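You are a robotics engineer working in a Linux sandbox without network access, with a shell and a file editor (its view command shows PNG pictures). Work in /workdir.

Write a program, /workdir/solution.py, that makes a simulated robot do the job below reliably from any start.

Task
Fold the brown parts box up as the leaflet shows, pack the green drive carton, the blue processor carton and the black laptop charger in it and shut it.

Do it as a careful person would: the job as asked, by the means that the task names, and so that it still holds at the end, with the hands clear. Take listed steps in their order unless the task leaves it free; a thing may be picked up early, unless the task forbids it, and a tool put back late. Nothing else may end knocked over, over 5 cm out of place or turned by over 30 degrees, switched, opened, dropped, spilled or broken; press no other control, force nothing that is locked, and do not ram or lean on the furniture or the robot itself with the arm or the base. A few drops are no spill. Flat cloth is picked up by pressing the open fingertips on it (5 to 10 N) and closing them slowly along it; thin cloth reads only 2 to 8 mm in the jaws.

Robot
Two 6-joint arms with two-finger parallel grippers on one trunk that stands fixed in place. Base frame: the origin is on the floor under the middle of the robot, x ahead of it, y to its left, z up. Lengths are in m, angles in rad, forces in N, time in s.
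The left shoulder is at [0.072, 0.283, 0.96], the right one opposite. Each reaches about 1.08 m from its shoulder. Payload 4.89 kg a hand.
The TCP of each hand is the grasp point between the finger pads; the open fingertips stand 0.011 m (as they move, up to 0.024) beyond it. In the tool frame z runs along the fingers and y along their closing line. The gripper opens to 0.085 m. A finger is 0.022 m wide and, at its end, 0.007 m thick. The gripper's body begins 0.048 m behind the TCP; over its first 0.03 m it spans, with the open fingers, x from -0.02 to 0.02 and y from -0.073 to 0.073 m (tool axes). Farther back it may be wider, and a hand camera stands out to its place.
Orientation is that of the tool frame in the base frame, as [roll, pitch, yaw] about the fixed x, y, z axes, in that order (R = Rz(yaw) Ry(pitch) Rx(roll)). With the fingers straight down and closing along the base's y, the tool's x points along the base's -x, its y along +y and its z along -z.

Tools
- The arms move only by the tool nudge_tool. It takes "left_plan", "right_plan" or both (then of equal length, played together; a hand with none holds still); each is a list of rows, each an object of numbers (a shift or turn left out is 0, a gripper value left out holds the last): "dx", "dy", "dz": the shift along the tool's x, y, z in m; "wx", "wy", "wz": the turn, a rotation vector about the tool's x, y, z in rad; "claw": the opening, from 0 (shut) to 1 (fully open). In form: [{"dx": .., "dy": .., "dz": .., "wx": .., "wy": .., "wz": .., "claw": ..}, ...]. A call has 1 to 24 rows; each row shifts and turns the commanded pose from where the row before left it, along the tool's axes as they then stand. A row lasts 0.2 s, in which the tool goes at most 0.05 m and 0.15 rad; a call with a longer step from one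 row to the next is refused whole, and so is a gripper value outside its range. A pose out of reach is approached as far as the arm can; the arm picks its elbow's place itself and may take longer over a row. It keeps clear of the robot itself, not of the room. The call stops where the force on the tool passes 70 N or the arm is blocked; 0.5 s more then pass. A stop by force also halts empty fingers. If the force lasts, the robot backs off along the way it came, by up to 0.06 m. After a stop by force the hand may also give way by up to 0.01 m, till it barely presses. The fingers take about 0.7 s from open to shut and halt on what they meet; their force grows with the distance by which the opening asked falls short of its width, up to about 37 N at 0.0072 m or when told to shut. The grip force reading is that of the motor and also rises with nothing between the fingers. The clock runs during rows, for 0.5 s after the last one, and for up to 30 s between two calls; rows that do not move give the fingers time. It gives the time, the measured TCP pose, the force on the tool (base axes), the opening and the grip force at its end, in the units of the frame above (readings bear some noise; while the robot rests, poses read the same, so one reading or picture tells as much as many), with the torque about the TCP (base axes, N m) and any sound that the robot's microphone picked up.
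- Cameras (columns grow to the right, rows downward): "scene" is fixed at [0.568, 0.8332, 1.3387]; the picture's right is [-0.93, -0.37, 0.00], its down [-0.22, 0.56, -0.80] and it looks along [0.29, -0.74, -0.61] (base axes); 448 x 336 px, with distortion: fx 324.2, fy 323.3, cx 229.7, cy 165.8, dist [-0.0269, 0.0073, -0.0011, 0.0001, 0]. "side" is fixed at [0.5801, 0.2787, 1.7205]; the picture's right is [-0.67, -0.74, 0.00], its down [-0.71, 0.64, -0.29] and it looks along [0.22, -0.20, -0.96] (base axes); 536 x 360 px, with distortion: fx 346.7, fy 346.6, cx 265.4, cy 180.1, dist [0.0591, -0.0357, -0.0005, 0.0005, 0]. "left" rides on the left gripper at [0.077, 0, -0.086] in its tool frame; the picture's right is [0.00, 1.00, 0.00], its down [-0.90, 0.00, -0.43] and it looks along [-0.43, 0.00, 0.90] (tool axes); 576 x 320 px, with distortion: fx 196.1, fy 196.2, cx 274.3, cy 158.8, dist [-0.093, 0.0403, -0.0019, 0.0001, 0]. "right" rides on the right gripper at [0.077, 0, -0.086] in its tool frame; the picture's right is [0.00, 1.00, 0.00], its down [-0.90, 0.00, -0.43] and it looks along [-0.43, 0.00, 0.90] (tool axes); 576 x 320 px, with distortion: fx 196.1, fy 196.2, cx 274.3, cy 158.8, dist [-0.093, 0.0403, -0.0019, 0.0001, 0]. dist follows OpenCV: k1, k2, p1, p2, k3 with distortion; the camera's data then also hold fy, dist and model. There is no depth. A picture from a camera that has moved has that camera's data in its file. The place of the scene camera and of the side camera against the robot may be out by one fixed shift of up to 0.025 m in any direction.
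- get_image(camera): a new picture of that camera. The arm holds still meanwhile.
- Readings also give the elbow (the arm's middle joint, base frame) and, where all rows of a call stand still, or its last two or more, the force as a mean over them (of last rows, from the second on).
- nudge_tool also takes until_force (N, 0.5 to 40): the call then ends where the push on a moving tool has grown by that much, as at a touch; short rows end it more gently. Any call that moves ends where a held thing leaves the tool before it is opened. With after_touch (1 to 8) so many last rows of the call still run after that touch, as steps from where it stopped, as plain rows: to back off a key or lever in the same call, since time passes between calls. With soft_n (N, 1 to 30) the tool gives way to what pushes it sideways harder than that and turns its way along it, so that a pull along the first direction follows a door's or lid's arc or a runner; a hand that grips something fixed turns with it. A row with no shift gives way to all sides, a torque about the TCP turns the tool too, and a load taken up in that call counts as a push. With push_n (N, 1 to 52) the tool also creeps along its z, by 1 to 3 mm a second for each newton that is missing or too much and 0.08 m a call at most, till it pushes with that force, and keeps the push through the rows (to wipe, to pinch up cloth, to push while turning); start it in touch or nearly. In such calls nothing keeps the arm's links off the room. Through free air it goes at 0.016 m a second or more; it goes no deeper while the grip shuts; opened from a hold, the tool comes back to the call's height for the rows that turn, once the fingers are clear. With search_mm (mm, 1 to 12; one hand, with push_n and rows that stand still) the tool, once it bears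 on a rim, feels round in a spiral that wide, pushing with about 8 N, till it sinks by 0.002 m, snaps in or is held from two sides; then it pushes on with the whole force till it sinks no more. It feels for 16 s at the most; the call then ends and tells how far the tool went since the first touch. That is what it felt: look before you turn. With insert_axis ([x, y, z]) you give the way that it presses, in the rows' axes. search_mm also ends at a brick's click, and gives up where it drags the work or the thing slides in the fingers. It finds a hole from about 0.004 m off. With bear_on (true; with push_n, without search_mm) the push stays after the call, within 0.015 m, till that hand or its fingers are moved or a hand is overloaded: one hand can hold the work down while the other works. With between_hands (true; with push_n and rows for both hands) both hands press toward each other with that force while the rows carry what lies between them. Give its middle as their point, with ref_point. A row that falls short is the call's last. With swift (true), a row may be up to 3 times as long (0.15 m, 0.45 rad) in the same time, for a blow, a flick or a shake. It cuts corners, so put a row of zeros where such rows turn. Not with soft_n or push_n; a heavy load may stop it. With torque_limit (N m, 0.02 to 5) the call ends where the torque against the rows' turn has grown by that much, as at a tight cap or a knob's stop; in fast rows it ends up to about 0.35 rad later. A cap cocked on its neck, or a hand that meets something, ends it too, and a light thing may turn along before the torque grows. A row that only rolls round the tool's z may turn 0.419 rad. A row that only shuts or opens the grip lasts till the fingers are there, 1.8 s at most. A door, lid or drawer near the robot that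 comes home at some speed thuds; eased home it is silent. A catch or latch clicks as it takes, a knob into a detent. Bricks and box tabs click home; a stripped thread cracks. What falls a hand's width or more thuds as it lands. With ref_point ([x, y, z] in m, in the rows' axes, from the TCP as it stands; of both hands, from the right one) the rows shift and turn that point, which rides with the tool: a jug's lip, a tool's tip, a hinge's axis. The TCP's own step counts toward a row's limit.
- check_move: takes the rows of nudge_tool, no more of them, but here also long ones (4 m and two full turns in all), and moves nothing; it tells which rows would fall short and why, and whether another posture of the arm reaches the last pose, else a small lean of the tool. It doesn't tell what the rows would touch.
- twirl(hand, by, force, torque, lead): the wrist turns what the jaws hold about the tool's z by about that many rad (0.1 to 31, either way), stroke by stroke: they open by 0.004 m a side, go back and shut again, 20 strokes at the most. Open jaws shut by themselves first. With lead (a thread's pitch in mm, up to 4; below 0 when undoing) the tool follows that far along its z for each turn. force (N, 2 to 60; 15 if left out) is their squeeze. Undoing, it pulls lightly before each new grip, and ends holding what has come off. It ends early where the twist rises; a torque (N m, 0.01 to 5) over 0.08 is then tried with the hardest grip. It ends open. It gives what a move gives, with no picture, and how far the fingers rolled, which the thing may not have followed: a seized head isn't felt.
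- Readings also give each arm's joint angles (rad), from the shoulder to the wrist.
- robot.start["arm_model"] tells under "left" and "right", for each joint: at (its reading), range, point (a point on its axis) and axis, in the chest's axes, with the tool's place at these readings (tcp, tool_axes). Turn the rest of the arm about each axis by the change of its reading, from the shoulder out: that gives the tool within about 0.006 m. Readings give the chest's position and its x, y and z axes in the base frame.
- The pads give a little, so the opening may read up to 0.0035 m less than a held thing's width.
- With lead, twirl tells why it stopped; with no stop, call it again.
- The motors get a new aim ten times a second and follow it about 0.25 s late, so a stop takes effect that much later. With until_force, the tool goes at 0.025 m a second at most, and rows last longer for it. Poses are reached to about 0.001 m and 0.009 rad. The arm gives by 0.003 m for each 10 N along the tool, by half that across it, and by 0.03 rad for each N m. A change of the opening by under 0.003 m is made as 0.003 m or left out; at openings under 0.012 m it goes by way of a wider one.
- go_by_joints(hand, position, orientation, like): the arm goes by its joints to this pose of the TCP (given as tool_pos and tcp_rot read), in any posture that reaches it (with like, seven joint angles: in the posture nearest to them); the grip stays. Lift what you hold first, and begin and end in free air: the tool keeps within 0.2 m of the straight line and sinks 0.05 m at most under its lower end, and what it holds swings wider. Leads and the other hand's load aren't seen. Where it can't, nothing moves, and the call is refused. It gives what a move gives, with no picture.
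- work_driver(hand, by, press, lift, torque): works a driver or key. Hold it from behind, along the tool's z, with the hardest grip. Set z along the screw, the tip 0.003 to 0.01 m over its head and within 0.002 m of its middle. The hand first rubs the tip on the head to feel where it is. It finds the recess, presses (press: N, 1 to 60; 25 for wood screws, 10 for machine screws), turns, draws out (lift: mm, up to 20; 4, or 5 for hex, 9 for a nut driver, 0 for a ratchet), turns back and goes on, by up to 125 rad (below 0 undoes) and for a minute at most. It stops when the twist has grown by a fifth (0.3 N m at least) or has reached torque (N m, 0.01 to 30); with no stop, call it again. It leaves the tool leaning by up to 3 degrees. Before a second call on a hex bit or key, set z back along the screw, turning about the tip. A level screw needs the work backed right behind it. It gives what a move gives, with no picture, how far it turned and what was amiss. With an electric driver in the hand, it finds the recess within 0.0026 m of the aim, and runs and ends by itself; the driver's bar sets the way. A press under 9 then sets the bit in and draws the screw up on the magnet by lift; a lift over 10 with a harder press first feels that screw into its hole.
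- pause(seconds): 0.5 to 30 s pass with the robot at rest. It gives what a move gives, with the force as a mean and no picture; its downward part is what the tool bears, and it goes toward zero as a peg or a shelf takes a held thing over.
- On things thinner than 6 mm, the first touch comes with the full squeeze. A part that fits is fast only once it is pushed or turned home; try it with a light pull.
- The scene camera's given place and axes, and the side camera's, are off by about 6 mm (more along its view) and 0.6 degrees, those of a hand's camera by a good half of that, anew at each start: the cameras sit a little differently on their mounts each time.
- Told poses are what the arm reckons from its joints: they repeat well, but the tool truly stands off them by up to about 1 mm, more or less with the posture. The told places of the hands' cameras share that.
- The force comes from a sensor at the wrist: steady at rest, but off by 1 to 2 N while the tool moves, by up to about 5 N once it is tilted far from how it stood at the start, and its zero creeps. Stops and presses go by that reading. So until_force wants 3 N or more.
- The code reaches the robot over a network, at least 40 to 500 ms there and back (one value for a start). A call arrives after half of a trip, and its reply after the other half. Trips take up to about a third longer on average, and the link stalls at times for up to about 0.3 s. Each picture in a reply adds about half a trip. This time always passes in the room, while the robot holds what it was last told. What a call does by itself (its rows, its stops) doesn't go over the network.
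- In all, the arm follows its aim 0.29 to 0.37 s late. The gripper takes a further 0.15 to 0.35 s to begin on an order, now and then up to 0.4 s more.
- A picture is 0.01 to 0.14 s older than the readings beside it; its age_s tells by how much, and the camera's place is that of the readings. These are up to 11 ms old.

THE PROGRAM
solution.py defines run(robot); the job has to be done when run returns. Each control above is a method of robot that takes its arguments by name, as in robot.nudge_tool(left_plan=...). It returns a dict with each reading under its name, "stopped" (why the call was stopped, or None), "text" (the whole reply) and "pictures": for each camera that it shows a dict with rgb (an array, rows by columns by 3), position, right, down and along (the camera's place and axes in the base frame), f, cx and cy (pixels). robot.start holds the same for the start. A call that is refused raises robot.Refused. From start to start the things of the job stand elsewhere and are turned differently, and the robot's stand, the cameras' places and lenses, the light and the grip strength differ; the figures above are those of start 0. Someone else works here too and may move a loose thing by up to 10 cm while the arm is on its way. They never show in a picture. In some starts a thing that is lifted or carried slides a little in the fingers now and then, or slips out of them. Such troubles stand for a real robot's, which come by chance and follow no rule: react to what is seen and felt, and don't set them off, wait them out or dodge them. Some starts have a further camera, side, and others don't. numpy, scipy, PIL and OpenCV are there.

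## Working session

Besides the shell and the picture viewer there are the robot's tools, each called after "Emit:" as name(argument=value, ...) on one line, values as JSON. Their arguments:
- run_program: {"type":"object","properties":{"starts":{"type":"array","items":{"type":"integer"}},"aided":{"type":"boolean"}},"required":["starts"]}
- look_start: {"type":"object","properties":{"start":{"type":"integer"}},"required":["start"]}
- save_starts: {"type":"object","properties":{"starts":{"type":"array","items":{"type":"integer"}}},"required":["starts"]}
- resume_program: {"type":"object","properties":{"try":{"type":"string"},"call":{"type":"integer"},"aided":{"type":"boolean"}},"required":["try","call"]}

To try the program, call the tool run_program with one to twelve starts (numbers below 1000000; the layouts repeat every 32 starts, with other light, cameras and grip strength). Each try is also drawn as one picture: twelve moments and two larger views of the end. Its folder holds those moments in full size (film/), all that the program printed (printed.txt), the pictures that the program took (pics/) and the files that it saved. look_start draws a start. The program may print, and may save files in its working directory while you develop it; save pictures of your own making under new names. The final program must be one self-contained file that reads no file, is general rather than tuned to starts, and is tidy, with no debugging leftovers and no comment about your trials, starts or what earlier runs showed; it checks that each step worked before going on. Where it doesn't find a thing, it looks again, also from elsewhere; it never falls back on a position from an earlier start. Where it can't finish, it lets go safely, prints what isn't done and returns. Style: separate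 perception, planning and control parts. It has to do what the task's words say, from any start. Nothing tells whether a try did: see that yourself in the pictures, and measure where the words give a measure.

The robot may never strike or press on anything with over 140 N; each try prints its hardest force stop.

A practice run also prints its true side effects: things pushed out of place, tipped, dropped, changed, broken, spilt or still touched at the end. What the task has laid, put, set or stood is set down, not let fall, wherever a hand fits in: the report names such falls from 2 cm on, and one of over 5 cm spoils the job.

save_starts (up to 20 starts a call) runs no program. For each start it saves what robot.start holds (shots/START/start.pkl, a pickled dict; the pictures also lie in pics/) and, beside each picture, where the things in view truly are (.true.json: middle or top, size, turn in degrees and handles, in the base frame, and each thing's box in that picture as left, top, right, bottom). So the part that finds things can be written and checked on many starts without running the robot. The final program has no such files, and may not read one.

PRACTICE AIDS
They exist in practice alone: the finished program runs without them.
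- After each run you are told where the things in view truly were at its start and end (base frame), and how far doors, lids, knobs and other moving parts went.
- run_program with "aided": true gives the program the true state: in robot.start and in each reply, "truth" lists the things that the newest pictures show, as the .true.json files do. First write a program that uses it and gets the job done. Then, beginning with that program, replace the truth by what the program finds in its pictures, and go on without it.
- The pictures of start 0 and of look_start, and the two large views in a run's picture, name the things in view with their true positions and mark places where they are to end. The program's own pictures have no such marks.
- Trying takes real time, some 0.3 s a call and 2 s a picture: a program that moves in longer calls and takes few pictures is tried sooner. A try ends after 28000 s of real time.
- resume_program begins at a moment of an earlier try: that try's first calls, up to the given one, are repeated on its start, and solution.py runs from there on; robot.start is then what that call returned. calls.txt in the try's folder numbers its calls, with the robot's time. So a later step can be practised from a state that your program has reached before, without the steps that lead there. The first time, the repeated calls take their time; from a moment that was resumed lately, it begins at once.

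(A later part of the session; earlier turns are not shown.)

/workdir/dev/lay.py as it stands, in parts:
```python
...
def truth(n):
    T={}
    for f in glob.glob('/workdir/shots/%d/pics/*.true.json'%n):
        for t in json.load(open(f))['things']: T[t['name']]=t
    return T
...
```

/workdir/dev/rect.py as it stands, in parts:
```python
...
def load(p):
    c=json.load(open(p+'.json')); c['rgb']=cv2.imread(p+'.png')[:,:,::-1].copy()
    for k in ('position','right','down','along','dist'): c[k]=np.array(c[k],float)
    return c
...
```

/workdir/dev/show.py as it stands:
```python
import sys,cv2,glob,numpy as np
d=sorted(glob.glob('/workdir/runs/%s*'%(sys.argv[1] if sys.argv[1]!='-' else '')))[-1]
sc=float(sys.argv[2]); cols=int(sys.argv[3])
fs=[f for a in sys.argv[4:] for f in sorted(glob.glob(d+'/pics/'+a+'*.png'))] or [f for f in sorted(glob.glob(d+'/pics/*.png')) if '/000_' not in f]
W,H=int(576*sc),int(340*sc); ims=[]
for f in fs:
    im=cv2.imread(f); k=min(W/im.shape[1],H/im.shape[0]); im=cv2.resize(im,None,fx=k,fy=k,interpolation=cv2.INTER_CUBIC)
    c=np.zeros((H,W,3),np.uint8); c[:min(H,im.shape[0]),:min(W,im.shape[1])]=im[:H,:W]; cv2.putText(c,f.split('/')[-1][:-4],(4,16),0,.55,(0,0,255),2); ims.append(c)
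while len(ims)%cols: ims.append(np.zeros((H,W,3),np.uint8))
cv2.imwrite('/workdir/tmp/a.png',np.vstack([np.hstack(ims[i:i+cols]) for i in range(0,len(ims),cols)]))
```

```bash
cd /workdir && ls tmp | head -50; cat dev/rect.py; ls runs/003_start0/pics runs/004_start0/pics | head -40
```

```text
a.png
all0.png
all1.png
b.png
left.png
right.png
scene.png
side.png
import json,cv2,numpy as np,sys
def load(p):
    c=json.load(open(p+'.json')); c['rgb']=cv2.imread(p+'.png')[:,:,::-1].copy()
    for k in ('position','right','down','along','dist'): c[k]=np.array(c[k],float)
    return c
def project(c,P):
    d=P-c['position']; z=d@c['along']; x=d@c['right']/z; y=d@c['down']/z
    k1,k2,p1,p2,k3=c['dist']; r2=x*x+y*y; f=1+r2*(k1+r2*(k2+r2*k3))
    return np.stack([c['f']*(x*f+2*p1*x*y+p2*(r2+2*x*x))+c['cx'],c['fy']*(y*f+p1*(r2+2*y*y)+2*p2*x*y)+c['cy']],-1)
def rect(c,cx,cy,yaw,z=0.743,xr=(-160,160),yr=(-200,330),s=3):
    X,Y=np.meshgrid(np.arange(xr[0]*s,xr[1]*s)/s/1000,np.arange(yr[0]*s,yr[1]*s)/s/1000,indexing='ij')
    co,si=np.cos(yaw),np.sin(yaw)
    P=np.stack([cx+co*X-si*Y,cy+si*X+co*Y,0*X+z],-1)
    uv=project(c,P).astype(np.float32)
    return cv2.remap(c['rgb'],uv[...,0],uv[...,1],cv2.INTER_CUBIC)
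if __name__=='__main__':
    out=[]
    for n in ('009','011'):
        im=rect(load('runs/003_start0/pics/%s_left'%n),.796,.176,np.radians(10.7))[:,:,::-1].copy()
        for x in range(-160,160,20): cv2.line(im,(0,(x+160)*3),(12,(x+160)*3),(0,0,255)); cv2.putText(im,str(x),(14,(x+160)*3+4),0,.4,(0,0,255))
        for y in range(-200,330,20): cv2.line(im,((y+200)*3,0),((y+200)*3,12),(0,0,255)); cv2.putText(im,str(y),((y+200)*3-12,24),0,.4,(0,0,255))
        out.append(im)
    cv2.imwrite('tmp/a.png',np.vstack(out))
runs/003_start0/pics:
000_left.json
000_left.png
000_right.json
000_right.png
000_scene.json
000_scene.png
000_side.json
000_side.png
002_left.json
002_left.png
004_left.json
004_left.png
007_left.json
007_left.png
009_left.json
009_left.png
011_left.json
011_left.png
012_scene.json
012_scene.png

runs/004_start0/pics:
000_left.json
000_left.png
000_right.json
000_right.png
000_scene.json
000_scene.png
000_side.json
000_side.png
012_left.json
012_left.png
018_left.json
018_left.png
027_left.json
027_left.png
028_scene.json
028_scene.png
```

```bash
cd /workdir && python3 dev/show.py 003 1.5 2 002 004 007 009
```

```text
(no output)
```

View /workdir/tmp/a.png

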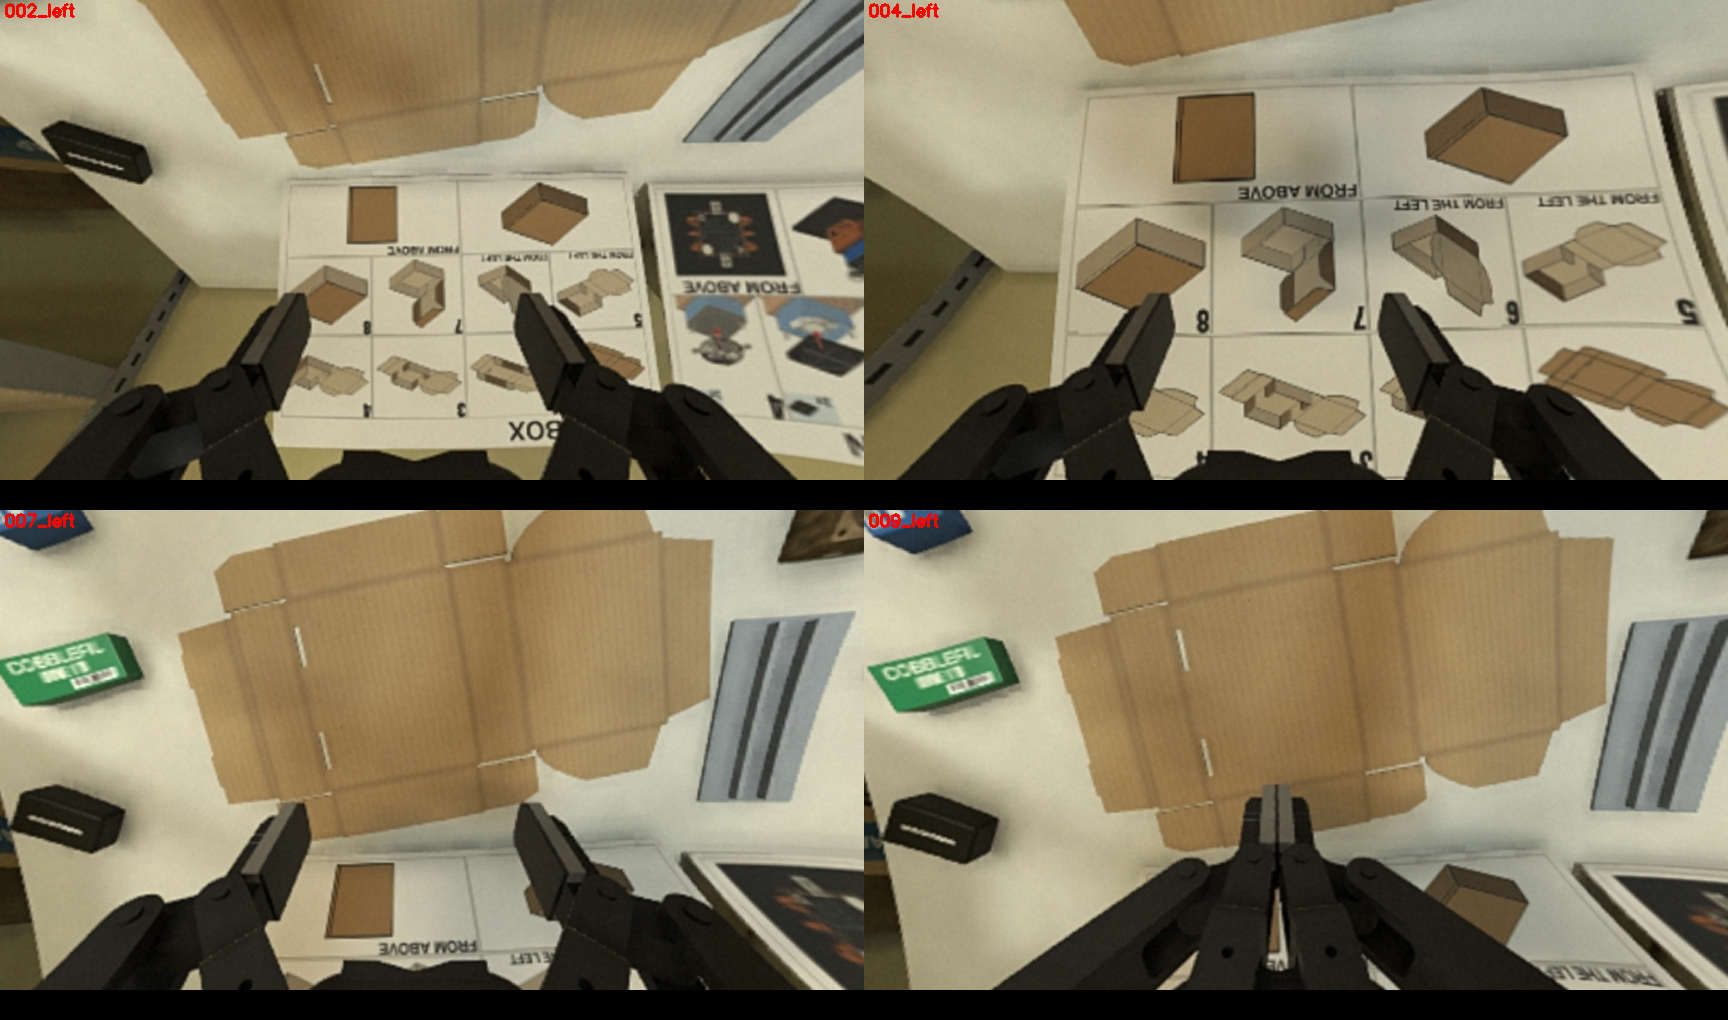

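```bash
cd /workdir && for r in 021 022 023 024 025; do echo "== $r"; cut -c1-170 runs/${r}_start9/log.txt; done
```

```text
== 021
#71 L[-7.9 35.7 3.1][0.6 0.9 35.0] R[3.6 -97.2 119.7][-1.0 0.6 -0.3] Ls=90 Rs=90 Lfe=88 Rfe=89 Lbe=88 Rbe=89 fw=52 wt=57 iw=10 bw=0 lid=-0 box3 1 1 2 0 
ready#72 R[0.2 -127.7 105.1][-0.7 2.3 0.5]g48.8 
near#73 R[-0.4 -93.4 53.5][-0.6 0.6 1.1]g48.4 fw=68 wt=60 
up#74 R[-0.3 -73.1 52.6][-0.4 0.3 0.8]g48.8 Lfe=89 fw=78 wt=65 
up#75 R[-0.1 -58.1 50.7][-1.7 -1.0 1.6]g49.2 fw=85 
pl#77 R[-0.3 -56.8 42.0][-0.4 0.8 2.1]g47.3 Rfe=90 fw=87 wt=79 iw=13 
pl#78 R[-0.6 -58.0 33.4][-0.7 0.7 1.9]g41.3 wt=96 iw=16 
pl#79 R[-0.3 -62.5 27.9][-0.5 2.2 5.8]g31.6 Lfe=90 wt=97 iw=37 
pl#80 R[-0.2 -67.0 24.1][-1.3 0.9 5.6]g22.1/3N fw=89 iw=58 
pl#81 R[-0.4 -68.1 23.5][-1.2 12.3 5.4]g19.9/24N iw=62 
squeeze#82  
open#83 R[-0.7 -72.4 20.6][-0.1 3.0 3.2]g31.2 iw=61 
up#84 R[0.2 -73.3 119.4][-0.7 0.0 -0.6]g30.4 Lfe=88 Rfe=89 fw=52 wt=57 iw=34 
#85  
== 022
#80 L[-9.0 36.0 3.1][0.4 0.6 34.8] R[-4.1 -66.9 24.2][-1.3 0.9 5.6]g22.1/4N Ls=90 Rs=90 Lfe=90 Lbe=88 Rbe=89 fw=89 wt=98 iw=58 bw=0 lid=-0 Lw=0 box1 1 1 2 0 
lean#81 R[-0.9 -70.0 18.7][-3.4 2.3 3.7]g30.0/5N iw=62 
shut#82 R[-0.7 -75.2 21.0][-4.3 -9.8 9.5]g15.1/20N fw=90 wt=70 iw=110 
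rock-6#83 R[-0.5 -73.4 20.0][-2.8 -3.7 6.1]g12.4/24N 
rock0#84 R[-0.6 -72.5 19.4][-2.5 0.6 6.4]g9.2/25N 
rock6#85 R[-0.5 -71.6 19.2][-2.0 4.9 3.4]g11.2/25N iw=109 
rock0#86 R[-0.5 -72.3 19.0][-2.3 -0.8 4.3]g9.2/24N wt=75 iw=105 
rock-6#87 R[-0.6 -73.2 18.7][-0.5 -4.5 4.6]g11.2/25N wt=80 iw=101 heard: click, click
rock0#88 R[-0.3 -72.5 18.3][-3.0 1.2 1.0]g9.6/25N 
open#89 R[-0.2 -72.8 16.9][-0.2 0.7 0.1]g30.4 fw=90 iw=99 
up#90 R[0.7 -73.4 116.8][-0.3 0.6 -0.1]g30.4 
#91  
== 023
#92 L[-10.1 35.3 3.1][0.5 1.4 35.3] R[-0.2 -74.2 117.0][-0.4 0.6 0.0]g30.4 Ls=90 Rs=90 Lfe=90 Lbe=88 Rbe=89 fw=90 wt=80 iw=99 bw=0 lid=-0 Lw=0 box0 0 1 2 0 
unhold#93 L[-13.0 32.5 97.7][0.0 0.5 -1.2] 
#94 R[-0.6 -72.7 108.8][-0.4 0.7 -0.2]g35.5 
#95 R[-0.4 -72.6 20.9][-0.4 0.7 -0.2]g35.2 
pinch#96 R[-0.2 -72.7 21.9][-0.3 0.7 -0.2]g9.6/25N 
horiz#97 L[-116.1 214.2 119.3][4.9 1.8 -0.2]g26.0 left hand out of reach, approached as far as the arm can: row 15 (row 15: the arm would meet the rob
in#98  left hand out of reach, approached as far as the arm can: row 1 (row 1: the arm would meet the robot
close#99 L[-116.8 213.9 119.2][4.7 2.3 -0.4]g6.0 
raise#100 L[-88.0 122.9 164.9][4.6 2.0 -0.2]g6.0 
raise#101 L[-108.4 19.2 145.8][5.0 2.4 0.2]g6.0 
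lay#103 L[-116.3 213.3 120.0][5.2 1.7 0.2]g6.0 
pause#104  
ease#105 L[-104.8 193.3 137.3][4.9 1.7 -0.5]g6.0 
out#106 L[-124.1 194.3 151.9][5.0 2.4 -0.2]g30.0 left hand out of reach, approached as far as the arm can: row 6 (row 6: the arm would meet the robot
vert#107 L[12.7 140.1 189.7][-2.5 -0.5 0.1] Rw=0 
open#108 R[0.1 -73.2 119.6][-0.9 0.5 -0.6]g35.5 
#109  
#110 L[-120.4 279.2 149.8][-0.4 0.4 0.2] flap=0 
#111 R[-1.1 149.5 110.6][-1.1 1.4 -0.1] 
#112 R[-1.1 160.3 41.2][-1.2 1.5 0.5] 
flatten#113 R[-1.0 160.3 7.0][-0.8 1.8 0.5] 
bear#114 R[-0.8 160.5 3.5][0.4 -1.4 34.8] 
#116 L[-145.9 229.7 -10.2][-0.2 0.1 0.2] 
bite#117 L[-139.6 230.2 -12.7][-13.6 2.3 0.0] Lw=-2 
arc65#118 L[-115.1 230.2 23.9][-5.5 0.7 3.1] R[0.1 160.6 3.3][2.8 -0.6 34.2] Lw=65 
top#119 L[-70.7 229.7 21.4][-2.3 -0.5 3.3] Lw=143 
held(146)#120  
rel#121 L[-124.6 230.3 79.2][-0.2 -0.1 -0.1] Lw=86 
#122 L[146.1 230.1 3.8][-0.2 0.2 0.4] 
pre#123 L[140.2 232.0 -0.2][14.9 4.0 1.6] R[-2.2 160.8 3.3][-3.0 -2.2 36.2] 
lift#124 L[131.5 232.1 25.6][12.4 4.5 3.7] Rw=37 
back#125 L[145.7 230.6 1.8][-0.3 0.2 0.3] Rw=13 
bite#126 L[138.2 230.6 1.1][11.7 -0.6 2.5] Rw=15 
arc65#127 L[115.2 230.6 27.5][5.1 -0.8 3.0] Rw=66 
top#128 L[70.7 230.2 21.5][1.8 -0.5 3.3] Rw=144 
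held(146)#129 Rw=145 
rel#130 L[124.2 230.1 79.4][-0.1 0.1 0.0] Rw=87 
unhold#131 R[-4.9 160.9 6.6][-1.2 1.8 0.5] box-2 0 2 2 0 
#132 L[-0.4 345.5 110.6][0.1 -0.0 0.1] 
over#133 R[0.2 184.9 8.3][-0.9 1.8 -0.1] 
bear#134 R[0.4 185.0 3.5][1.4 -2.2 35.0] 
#135 L[-0.5 329.7 4.9][-0.1 0.2 0.3] 
pre#136 L[0.1 325.1 -0.3][-0.8 17.8 2.2] 
lift#137 L[-0.0 316.0 26.8][-0.3 15.1 6.4] flap=39 
back#138 L[-0.8 329.8 2.5][-0.3 0.1 0.4] flap=14 
bite#139 L[-0.2 323.6 1.4][-1.6 17.0 3.4] 
arc65#140 L[-0.4 298.5 26.7][-0.5 4.2 1.1] flap=69 
top#141 L[-0.2 248.9 9.2][-0.2 2.0 2.5] flap=168 
held(169)#142  
rel#143 L[-0.9 308.0 80.2][-0.3 0.2 -0.2] flap=102 
unhold#144 R[-2.3 187.3 100.3][-1.4 2.4 0.0] 
#145  
== 024
#146 L[1.5 308.1 79.6][-0.1 -0.4 0.3] R[-0.3 187.5 100.8][-1.5 2.3 -0.2] Ls=90 Rs=90 Lbe=88 Rbe=89 bw=-0 lid=0 flap=102 Lw=86 Rw=87 box0 0 2 2 0 
#147 R[0.8 -0.5 120.0][-0.8 1.7 -0.1] Lfe=90 fw=90 wt=80 iw=99 
over#148 R[0.7 -5.1 8.4][-0.7 2.0 0.0] 
bear#149 R[0.2 -5.3 6.4][-0.7 -0.7 35.2] 
#150 L[0.2 289.2 4.6][-0.2 0.0 0.7] 
pre#151 L[-0.0 282.9 -0.1][-3.3 11.5 3.7] 
lift#152 L[0.2 261.1 74.9][-0.9 9.6 4.0] lid=32 flap=106 
back#153 L[0.5 292.3 6.2][-0.2 0.3 0.4] lid=6 flap=102 
bite#154 L[0.1 282.2 5.6][-1.0 10.2 1.5] 
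sweep#155 L[-0.5 232.2 92.2][0.0 1.3 -2.1] bw=15 lid=29 
sweep#156 L[-1.4 151.8 167.2][-0.1 1.3 -1.7] bw=48 
sweep#157 L[-0.4 107.2 94.0][0.2 2.7 0.0] bw=66 lid=26 
sweep#158 L[0.1 90.0 63.0][-0.1 2.1 0.7] Lbe=89 bw=84 lid=20 
sweep#159 L[-0.8 82.8 61.9][-0.2 5.1 2.3] bw=90 lid=21 
pause#161  
rel#162 L[-0.3 260.4 130.7][-0.6 0.0 -0.4] Lbe=88 bw=45 lid=13 
unhold#163 R[-1.9 -4.3 107.6][-0.7 1.8 -0.3] 
#164  
== 025
#165 L[0.2 260.2 130.0][-0.2 0.2 -0.2] R[-1.8 -4.3 108.0][-0.8 1.8 -0.2] Ls=90 Rs=90 Lbe=88 Rbe=89 fw=90 wt=80 iw=99 bw=45 lid=13 flap=102 Rw=87 box0 0 1 2 0 
#166 L[-19.9 329.9 170.4][-0.3 -0.2 -0.3] Lw=86 
#167 R[118.0 -294.5 109.0][-1.1 1.4 -0.1]g61.9 
#169 R[117.7 -293.8 29.2][-1.1 1.0 0.4]g61.9 
down#170 R[118.0 -293.9 2.9][-0.5 0.9 0.1]g61.9 
grip#171 R[118.1 -293.9 3.0][-0.9 1.0 0.2]g48.4 stopped in row 6 (right hand): the held thing left the tool; the commanded pose is now the measured 
lift#172 R[117.7 -294.2 97.3][-1.1 1.0 -0.4]g40.0 
pause#173  
carry#174 R[-44.5 1.7 97.1][-1.0 0.6 -0.5]g40.0 
lower#176 R[-44.1 1.8 21.1][-0.6 1.1 -0.6]g40.0 
set#177 R[-44.1 1.9 6.4][-1.2 1.0 2.0]g40.0 
open#178 R[-44.2 1.9 6.4][-0.9 1.1 0.3]g47.5 box-3 -1 1 1 0 
up#179 R[-44.1 1.8 105.4][-0.6 0.7 -0.6]g47.5 
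green drive carton [-47.    1.6  12. ] -89.0 0
#181 R[-2.7 -307.1 105.3][-1.0 0.9 0.0]g77.5 
#183 R[-2.4 -306.9 25.5][-1.3 1.3 -0.5]g77.5 
down#184 R[-2.8 -307.1 1.8][-1.0 1.3 -0.3]g77.5 
grip#185 R[-2.8 -307.0 1.8][-1.0 1.2 -0.5]g53.6 
lift#186 R[-3.0 -307.0 96.4][-0.7 1.0 -0.2]g53.6 
pause#187  
carry#188 R[34.3 28.1 96.7][-0.9 0.7 -0.1]g53.6 
lower#190 R[35.2 28.3 20.0][-0.6 1.0 0.0]g53.6 
set#191 R[35.0 28.6 4.8][-0.7 0.6 0.7]g53.6 
open#192 R[35.0 28.7 5.8][-0.9 0.9 0.3]g62.8 
up#193 R[34.7 28.2 105.0][-0.9 1.0 -0.3]g62.8 
blue processor carton [  36.6 -242.4   10. ] -102.0 0
#195 R[197.3 -190.9 104.7][-1.2 0.5 0.1]g85.2 the right forearm leant on something, up to 29 N stops so far: 1 stopped in row 10 (right hand): the
#197 R[204.7 -199.8 97.6][-1.2 1.2 0.4]g85.2 the right forearm leant on something, up to 21 N stops so far: 2 stopped in row 3 (right hand): the 
down#198 R[205.8 -190.1 94.9][-0.7 0.7 -0.3]g85.2 the right forearm leant on something, up to 73 N hardest press of base, trunk or arm so far: 71 N st
grip#199 R[211.8 -199.0 86.0][-0.6 0.9 -0.4]g68.4 the right forearm leant on something, up to 29 N hardest press of base, trunk or arm so far: 71 N st
lift#200 R[211.7 -189.3 86.2][-0.6 0.9 0.0]g68.4 the right forearm leant on something, up to 73 N hardest press of base, trunk or arm so far: 72 N st
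pause#201  hardest press of base, trunk or arm so far: 72 N stops so far: 5
carry#202 R[28.1 -26.2 93.9][-0.8 0.9 -0.3]g68.4 hardest press of base, trunk or arm so far: 72 N stops so far: 5
lower#204 R[27.9 -27.0 17.5][-0.5 1.6 0.5]g68.4 hardest press of base, trunk or arm so far: 72 N stops so far: 5
set#205 R[28.0 -27.2 2.1][-1.0 0.9 0.3]g68.4 hardest press of base, trunk or arm so far: 72 N stops so far: 5
open#206 R[28.0 -26.9 3.1][-1.2 0.7 0.4]g79.2 hardest press of base, trunk or arm so far: 72 N stops so far: 5
up#207 R[28.2 -26.7 101.9][-0.7 0.5 0.1]g79.2 hardest press of base, trunk or arm so far: 72 N stops so far: 5
black laptop charger [ 270.8 -297.6   13. ] 103.0 0
#209 R[-0.5 -82.9 130.1][-0.7 2.1 0.6] hardest press of base, trunk or arm so far: 72 N stops so far: 5
over#210 R[0.2 -82.4 54.3][-1.0 1.9 0.3] hardest press of base, trunk or arm so far: 72 N stops so far: 5
bear#211 R[0.5 -82.3 50.2][-3.4 0.7 19.4] hardest press of base, trunk or arm so far: 72 N stops so far: 5
#212 L[-0.3 211.9 140.2][0.0 0.4 -0.9] hardest press of base, trunk or arm so far: 72 N stops so far: 5
sweep#213 L[-0.2 148.7 165.7][-0.1 0.9 -1.3] bw=60 lid=14 hardest press of base, trunk or arm so far: 72 N stops so far: 5
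sweep#214 L[0.1 80.6 149.4][0.0 1.4 -0.7] bw=80 lid=19 hardest press of base, trunk or arm so far: 72 N stops so far: 5
sweep#215 L[0.1 24.8 113.9][0.1 2.6 0.1] Lbe=90 fw=90 bw=90 lid=43 Lw=87 hardest press of base, trunk or arm so far: 72 N stops so far: 5
sweep#216 L[0.5 5.8 108.2][-0.2 1.7 -0.3] lid=54 Lw=88 Rw=88 hardest press of base, trunk or arm so far: 72 N stops so far: 5
sweep#217 L[0.6 -5.6 101.7][0.0 1.4 0.7] lid=60 hardest press of base, trunk or arm so far: 72 N stops so far: 5
sweep#218 L[-0.2 -17.3 91.9][0.4 1.5 0.7] lid=68 hardest press of base, trunk or arm so far: 72 N stops so far: 5
sweep#219 L[0.0 -26.5 82.7][-0.2 1.4 0.8] lid=74 hardest press of base, trunk or arm so far: 72 N stops so far: 5
sweep#220 L[0.2 -33.1 70.9][-0.6 1.3 0.8] lid=81 hardest press of base, trunk or arm so far: 72 N stops so far: 5
sweep#221 L[0.2 -36.6 60.4][0.5 1.0 1.1] lid=87 hardest press of base, trunk or arm so far: 72 N stops so far: 5
sweep#222 L[0.4 -38.2 51.9][0.2 0.7 0.8] lid=92 hardest press of base, trunk or arm so far: 72 N stops so far: 5
pause#224  hardest press of base, trunk or arm so far: 72 N stops so far: 5
unhold#225 L[0.7 -38.0 151.5][-0.3 0.2 -0.5] bw=87 lid=86 hardest press of base, trunk or arm so far: 72 N stops so far: 5
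unhold#226 R[1.0 -81.5 139.4][-0.5 2.0 -0.5] fw=90 hardest press of base, trunk or arm so far: 72 N stops so far: 5
pause#227  hardest press of base, trunk or arm so far: 72 N stops so far: 5
#229  hardest press of base, trunk or arm so far: 72 N stops so far: 5
```

```bash
cd /workdir && python3 - <<'E'
import pickle,numpy as np,json
np.set_printoptions(precision=3,suppress=True,linewidth=200)
s=pickle.load(open('shots/0/start.pkl','rb')); print(list(s)); print(s['text'][-900:])
P=[]
for n in range(32):
    s=pickle.load(open('shots/%d/start.pkl'%n,'rb')); P.append(list(s['left_tool_pos'])+list(s['right_tool_pos']))
P=np.array(P); print(P.min(0),P.max(0))
import sys; sys.path.insert(0,'dev'); from lay import truth
print(sorted(set(round(truth(n)['brown parts box']['centre'][2],4) for n in range(32))))
T=truth(0); print(T['brown parts box']); print(T['brown parts box lid']); print(T['black laptop charger'])
E
```

```text
['stopped', 'text', 'clock', 'left_tool_pos', 'left_tcp_rot', 'left_contact_force', 'left_ft_torque', 'left_finger_gap', 'left_finger_force', 'left_joint angles', 'left_elbow', 'right_tool_pos', 'right_tcp_rot', 'right_contact_force', 'right_ft_torque', 'right_finger_gap', 'right_finger_force', 'right_joint angles', 'right_elbow', 'chest position', 'chest axes', 'pictures', 'arm_model']
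clock: 0.0
left_tool_pos: [0.5665, 0.3305, 1.0199]
left_tcp_rot: [3.141, -0.002, -3.141]
left_contact_force: [0.0, 0.0, 0.0]
left_ft_torque: [0.01, 0.0, 0.0]
left_finger_gap: 0.0853
left_finger_force: 0.0
left_joint angles: [-0.089, 0.058, 0.0, 1.831, 1.887, 1.571, -0.089]
left_elbow: [0.085, 0.4149, 1.3839]
right_tool_pos: [0.6366, -0.2249, 1.0207]
right_tcp_rot: [3.14, 0.0, -3.142]
right_contact_force: [0.0, 0.0, -0.1]
right_ft_torque: [0.02, 0.0, 0.01]
right_finger_gap: 0.0853
right_finger_force: 0.2
right_joint angles: [0.105, 0.278, 0.0, 1.567, 1.845, 1.569, 0.105]
right_elbow: [0.1751, -0.401, 1.369]
chest position: [-0.0, 0.0, 0.9599]
chest axes: [[1.0, -0.0002, 0.0], [0.0002, 1.0, 0.0], [0.0, 0.0, 1.0]]
[ 0.523  0.147  0.974  0.523 -0.372  0.973] [ 0.708  0.428  1.081  0.694 -0.137  1.078]
[0.741]
{'name': 'brown parts box', 'centre': [0.796, 0.176, 0.741], 'size': [0.183, 0.153, 0.003], 'yaw': 11.0, 'tilt': 0, 'foot_top_z': [0.74, 0.743], 'box': [164, 171, 249, 241]}
{'name': 'brown parts box lid', 'centre': [0.759, 0.372, 0.741], 'moves': 'turns', 'axis': [0.98, 0.19, 0.0], 'pivot': [0.773, 0.301, 0.741], 'now': 0.0, 'shut_open': [90.0, 0.0], 'box': [253, 159, 327, 230]}
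{'name': 'black laptop charger', 'centre': [0.927, -0.143, 0.753], 'size': [0.072, 0.044, 0.026], 'yaw': -114.0, 'tilt': 0, 'foot_top_z': [0.74, 0.766], 'box': [82, 237, 118, 261]}
```

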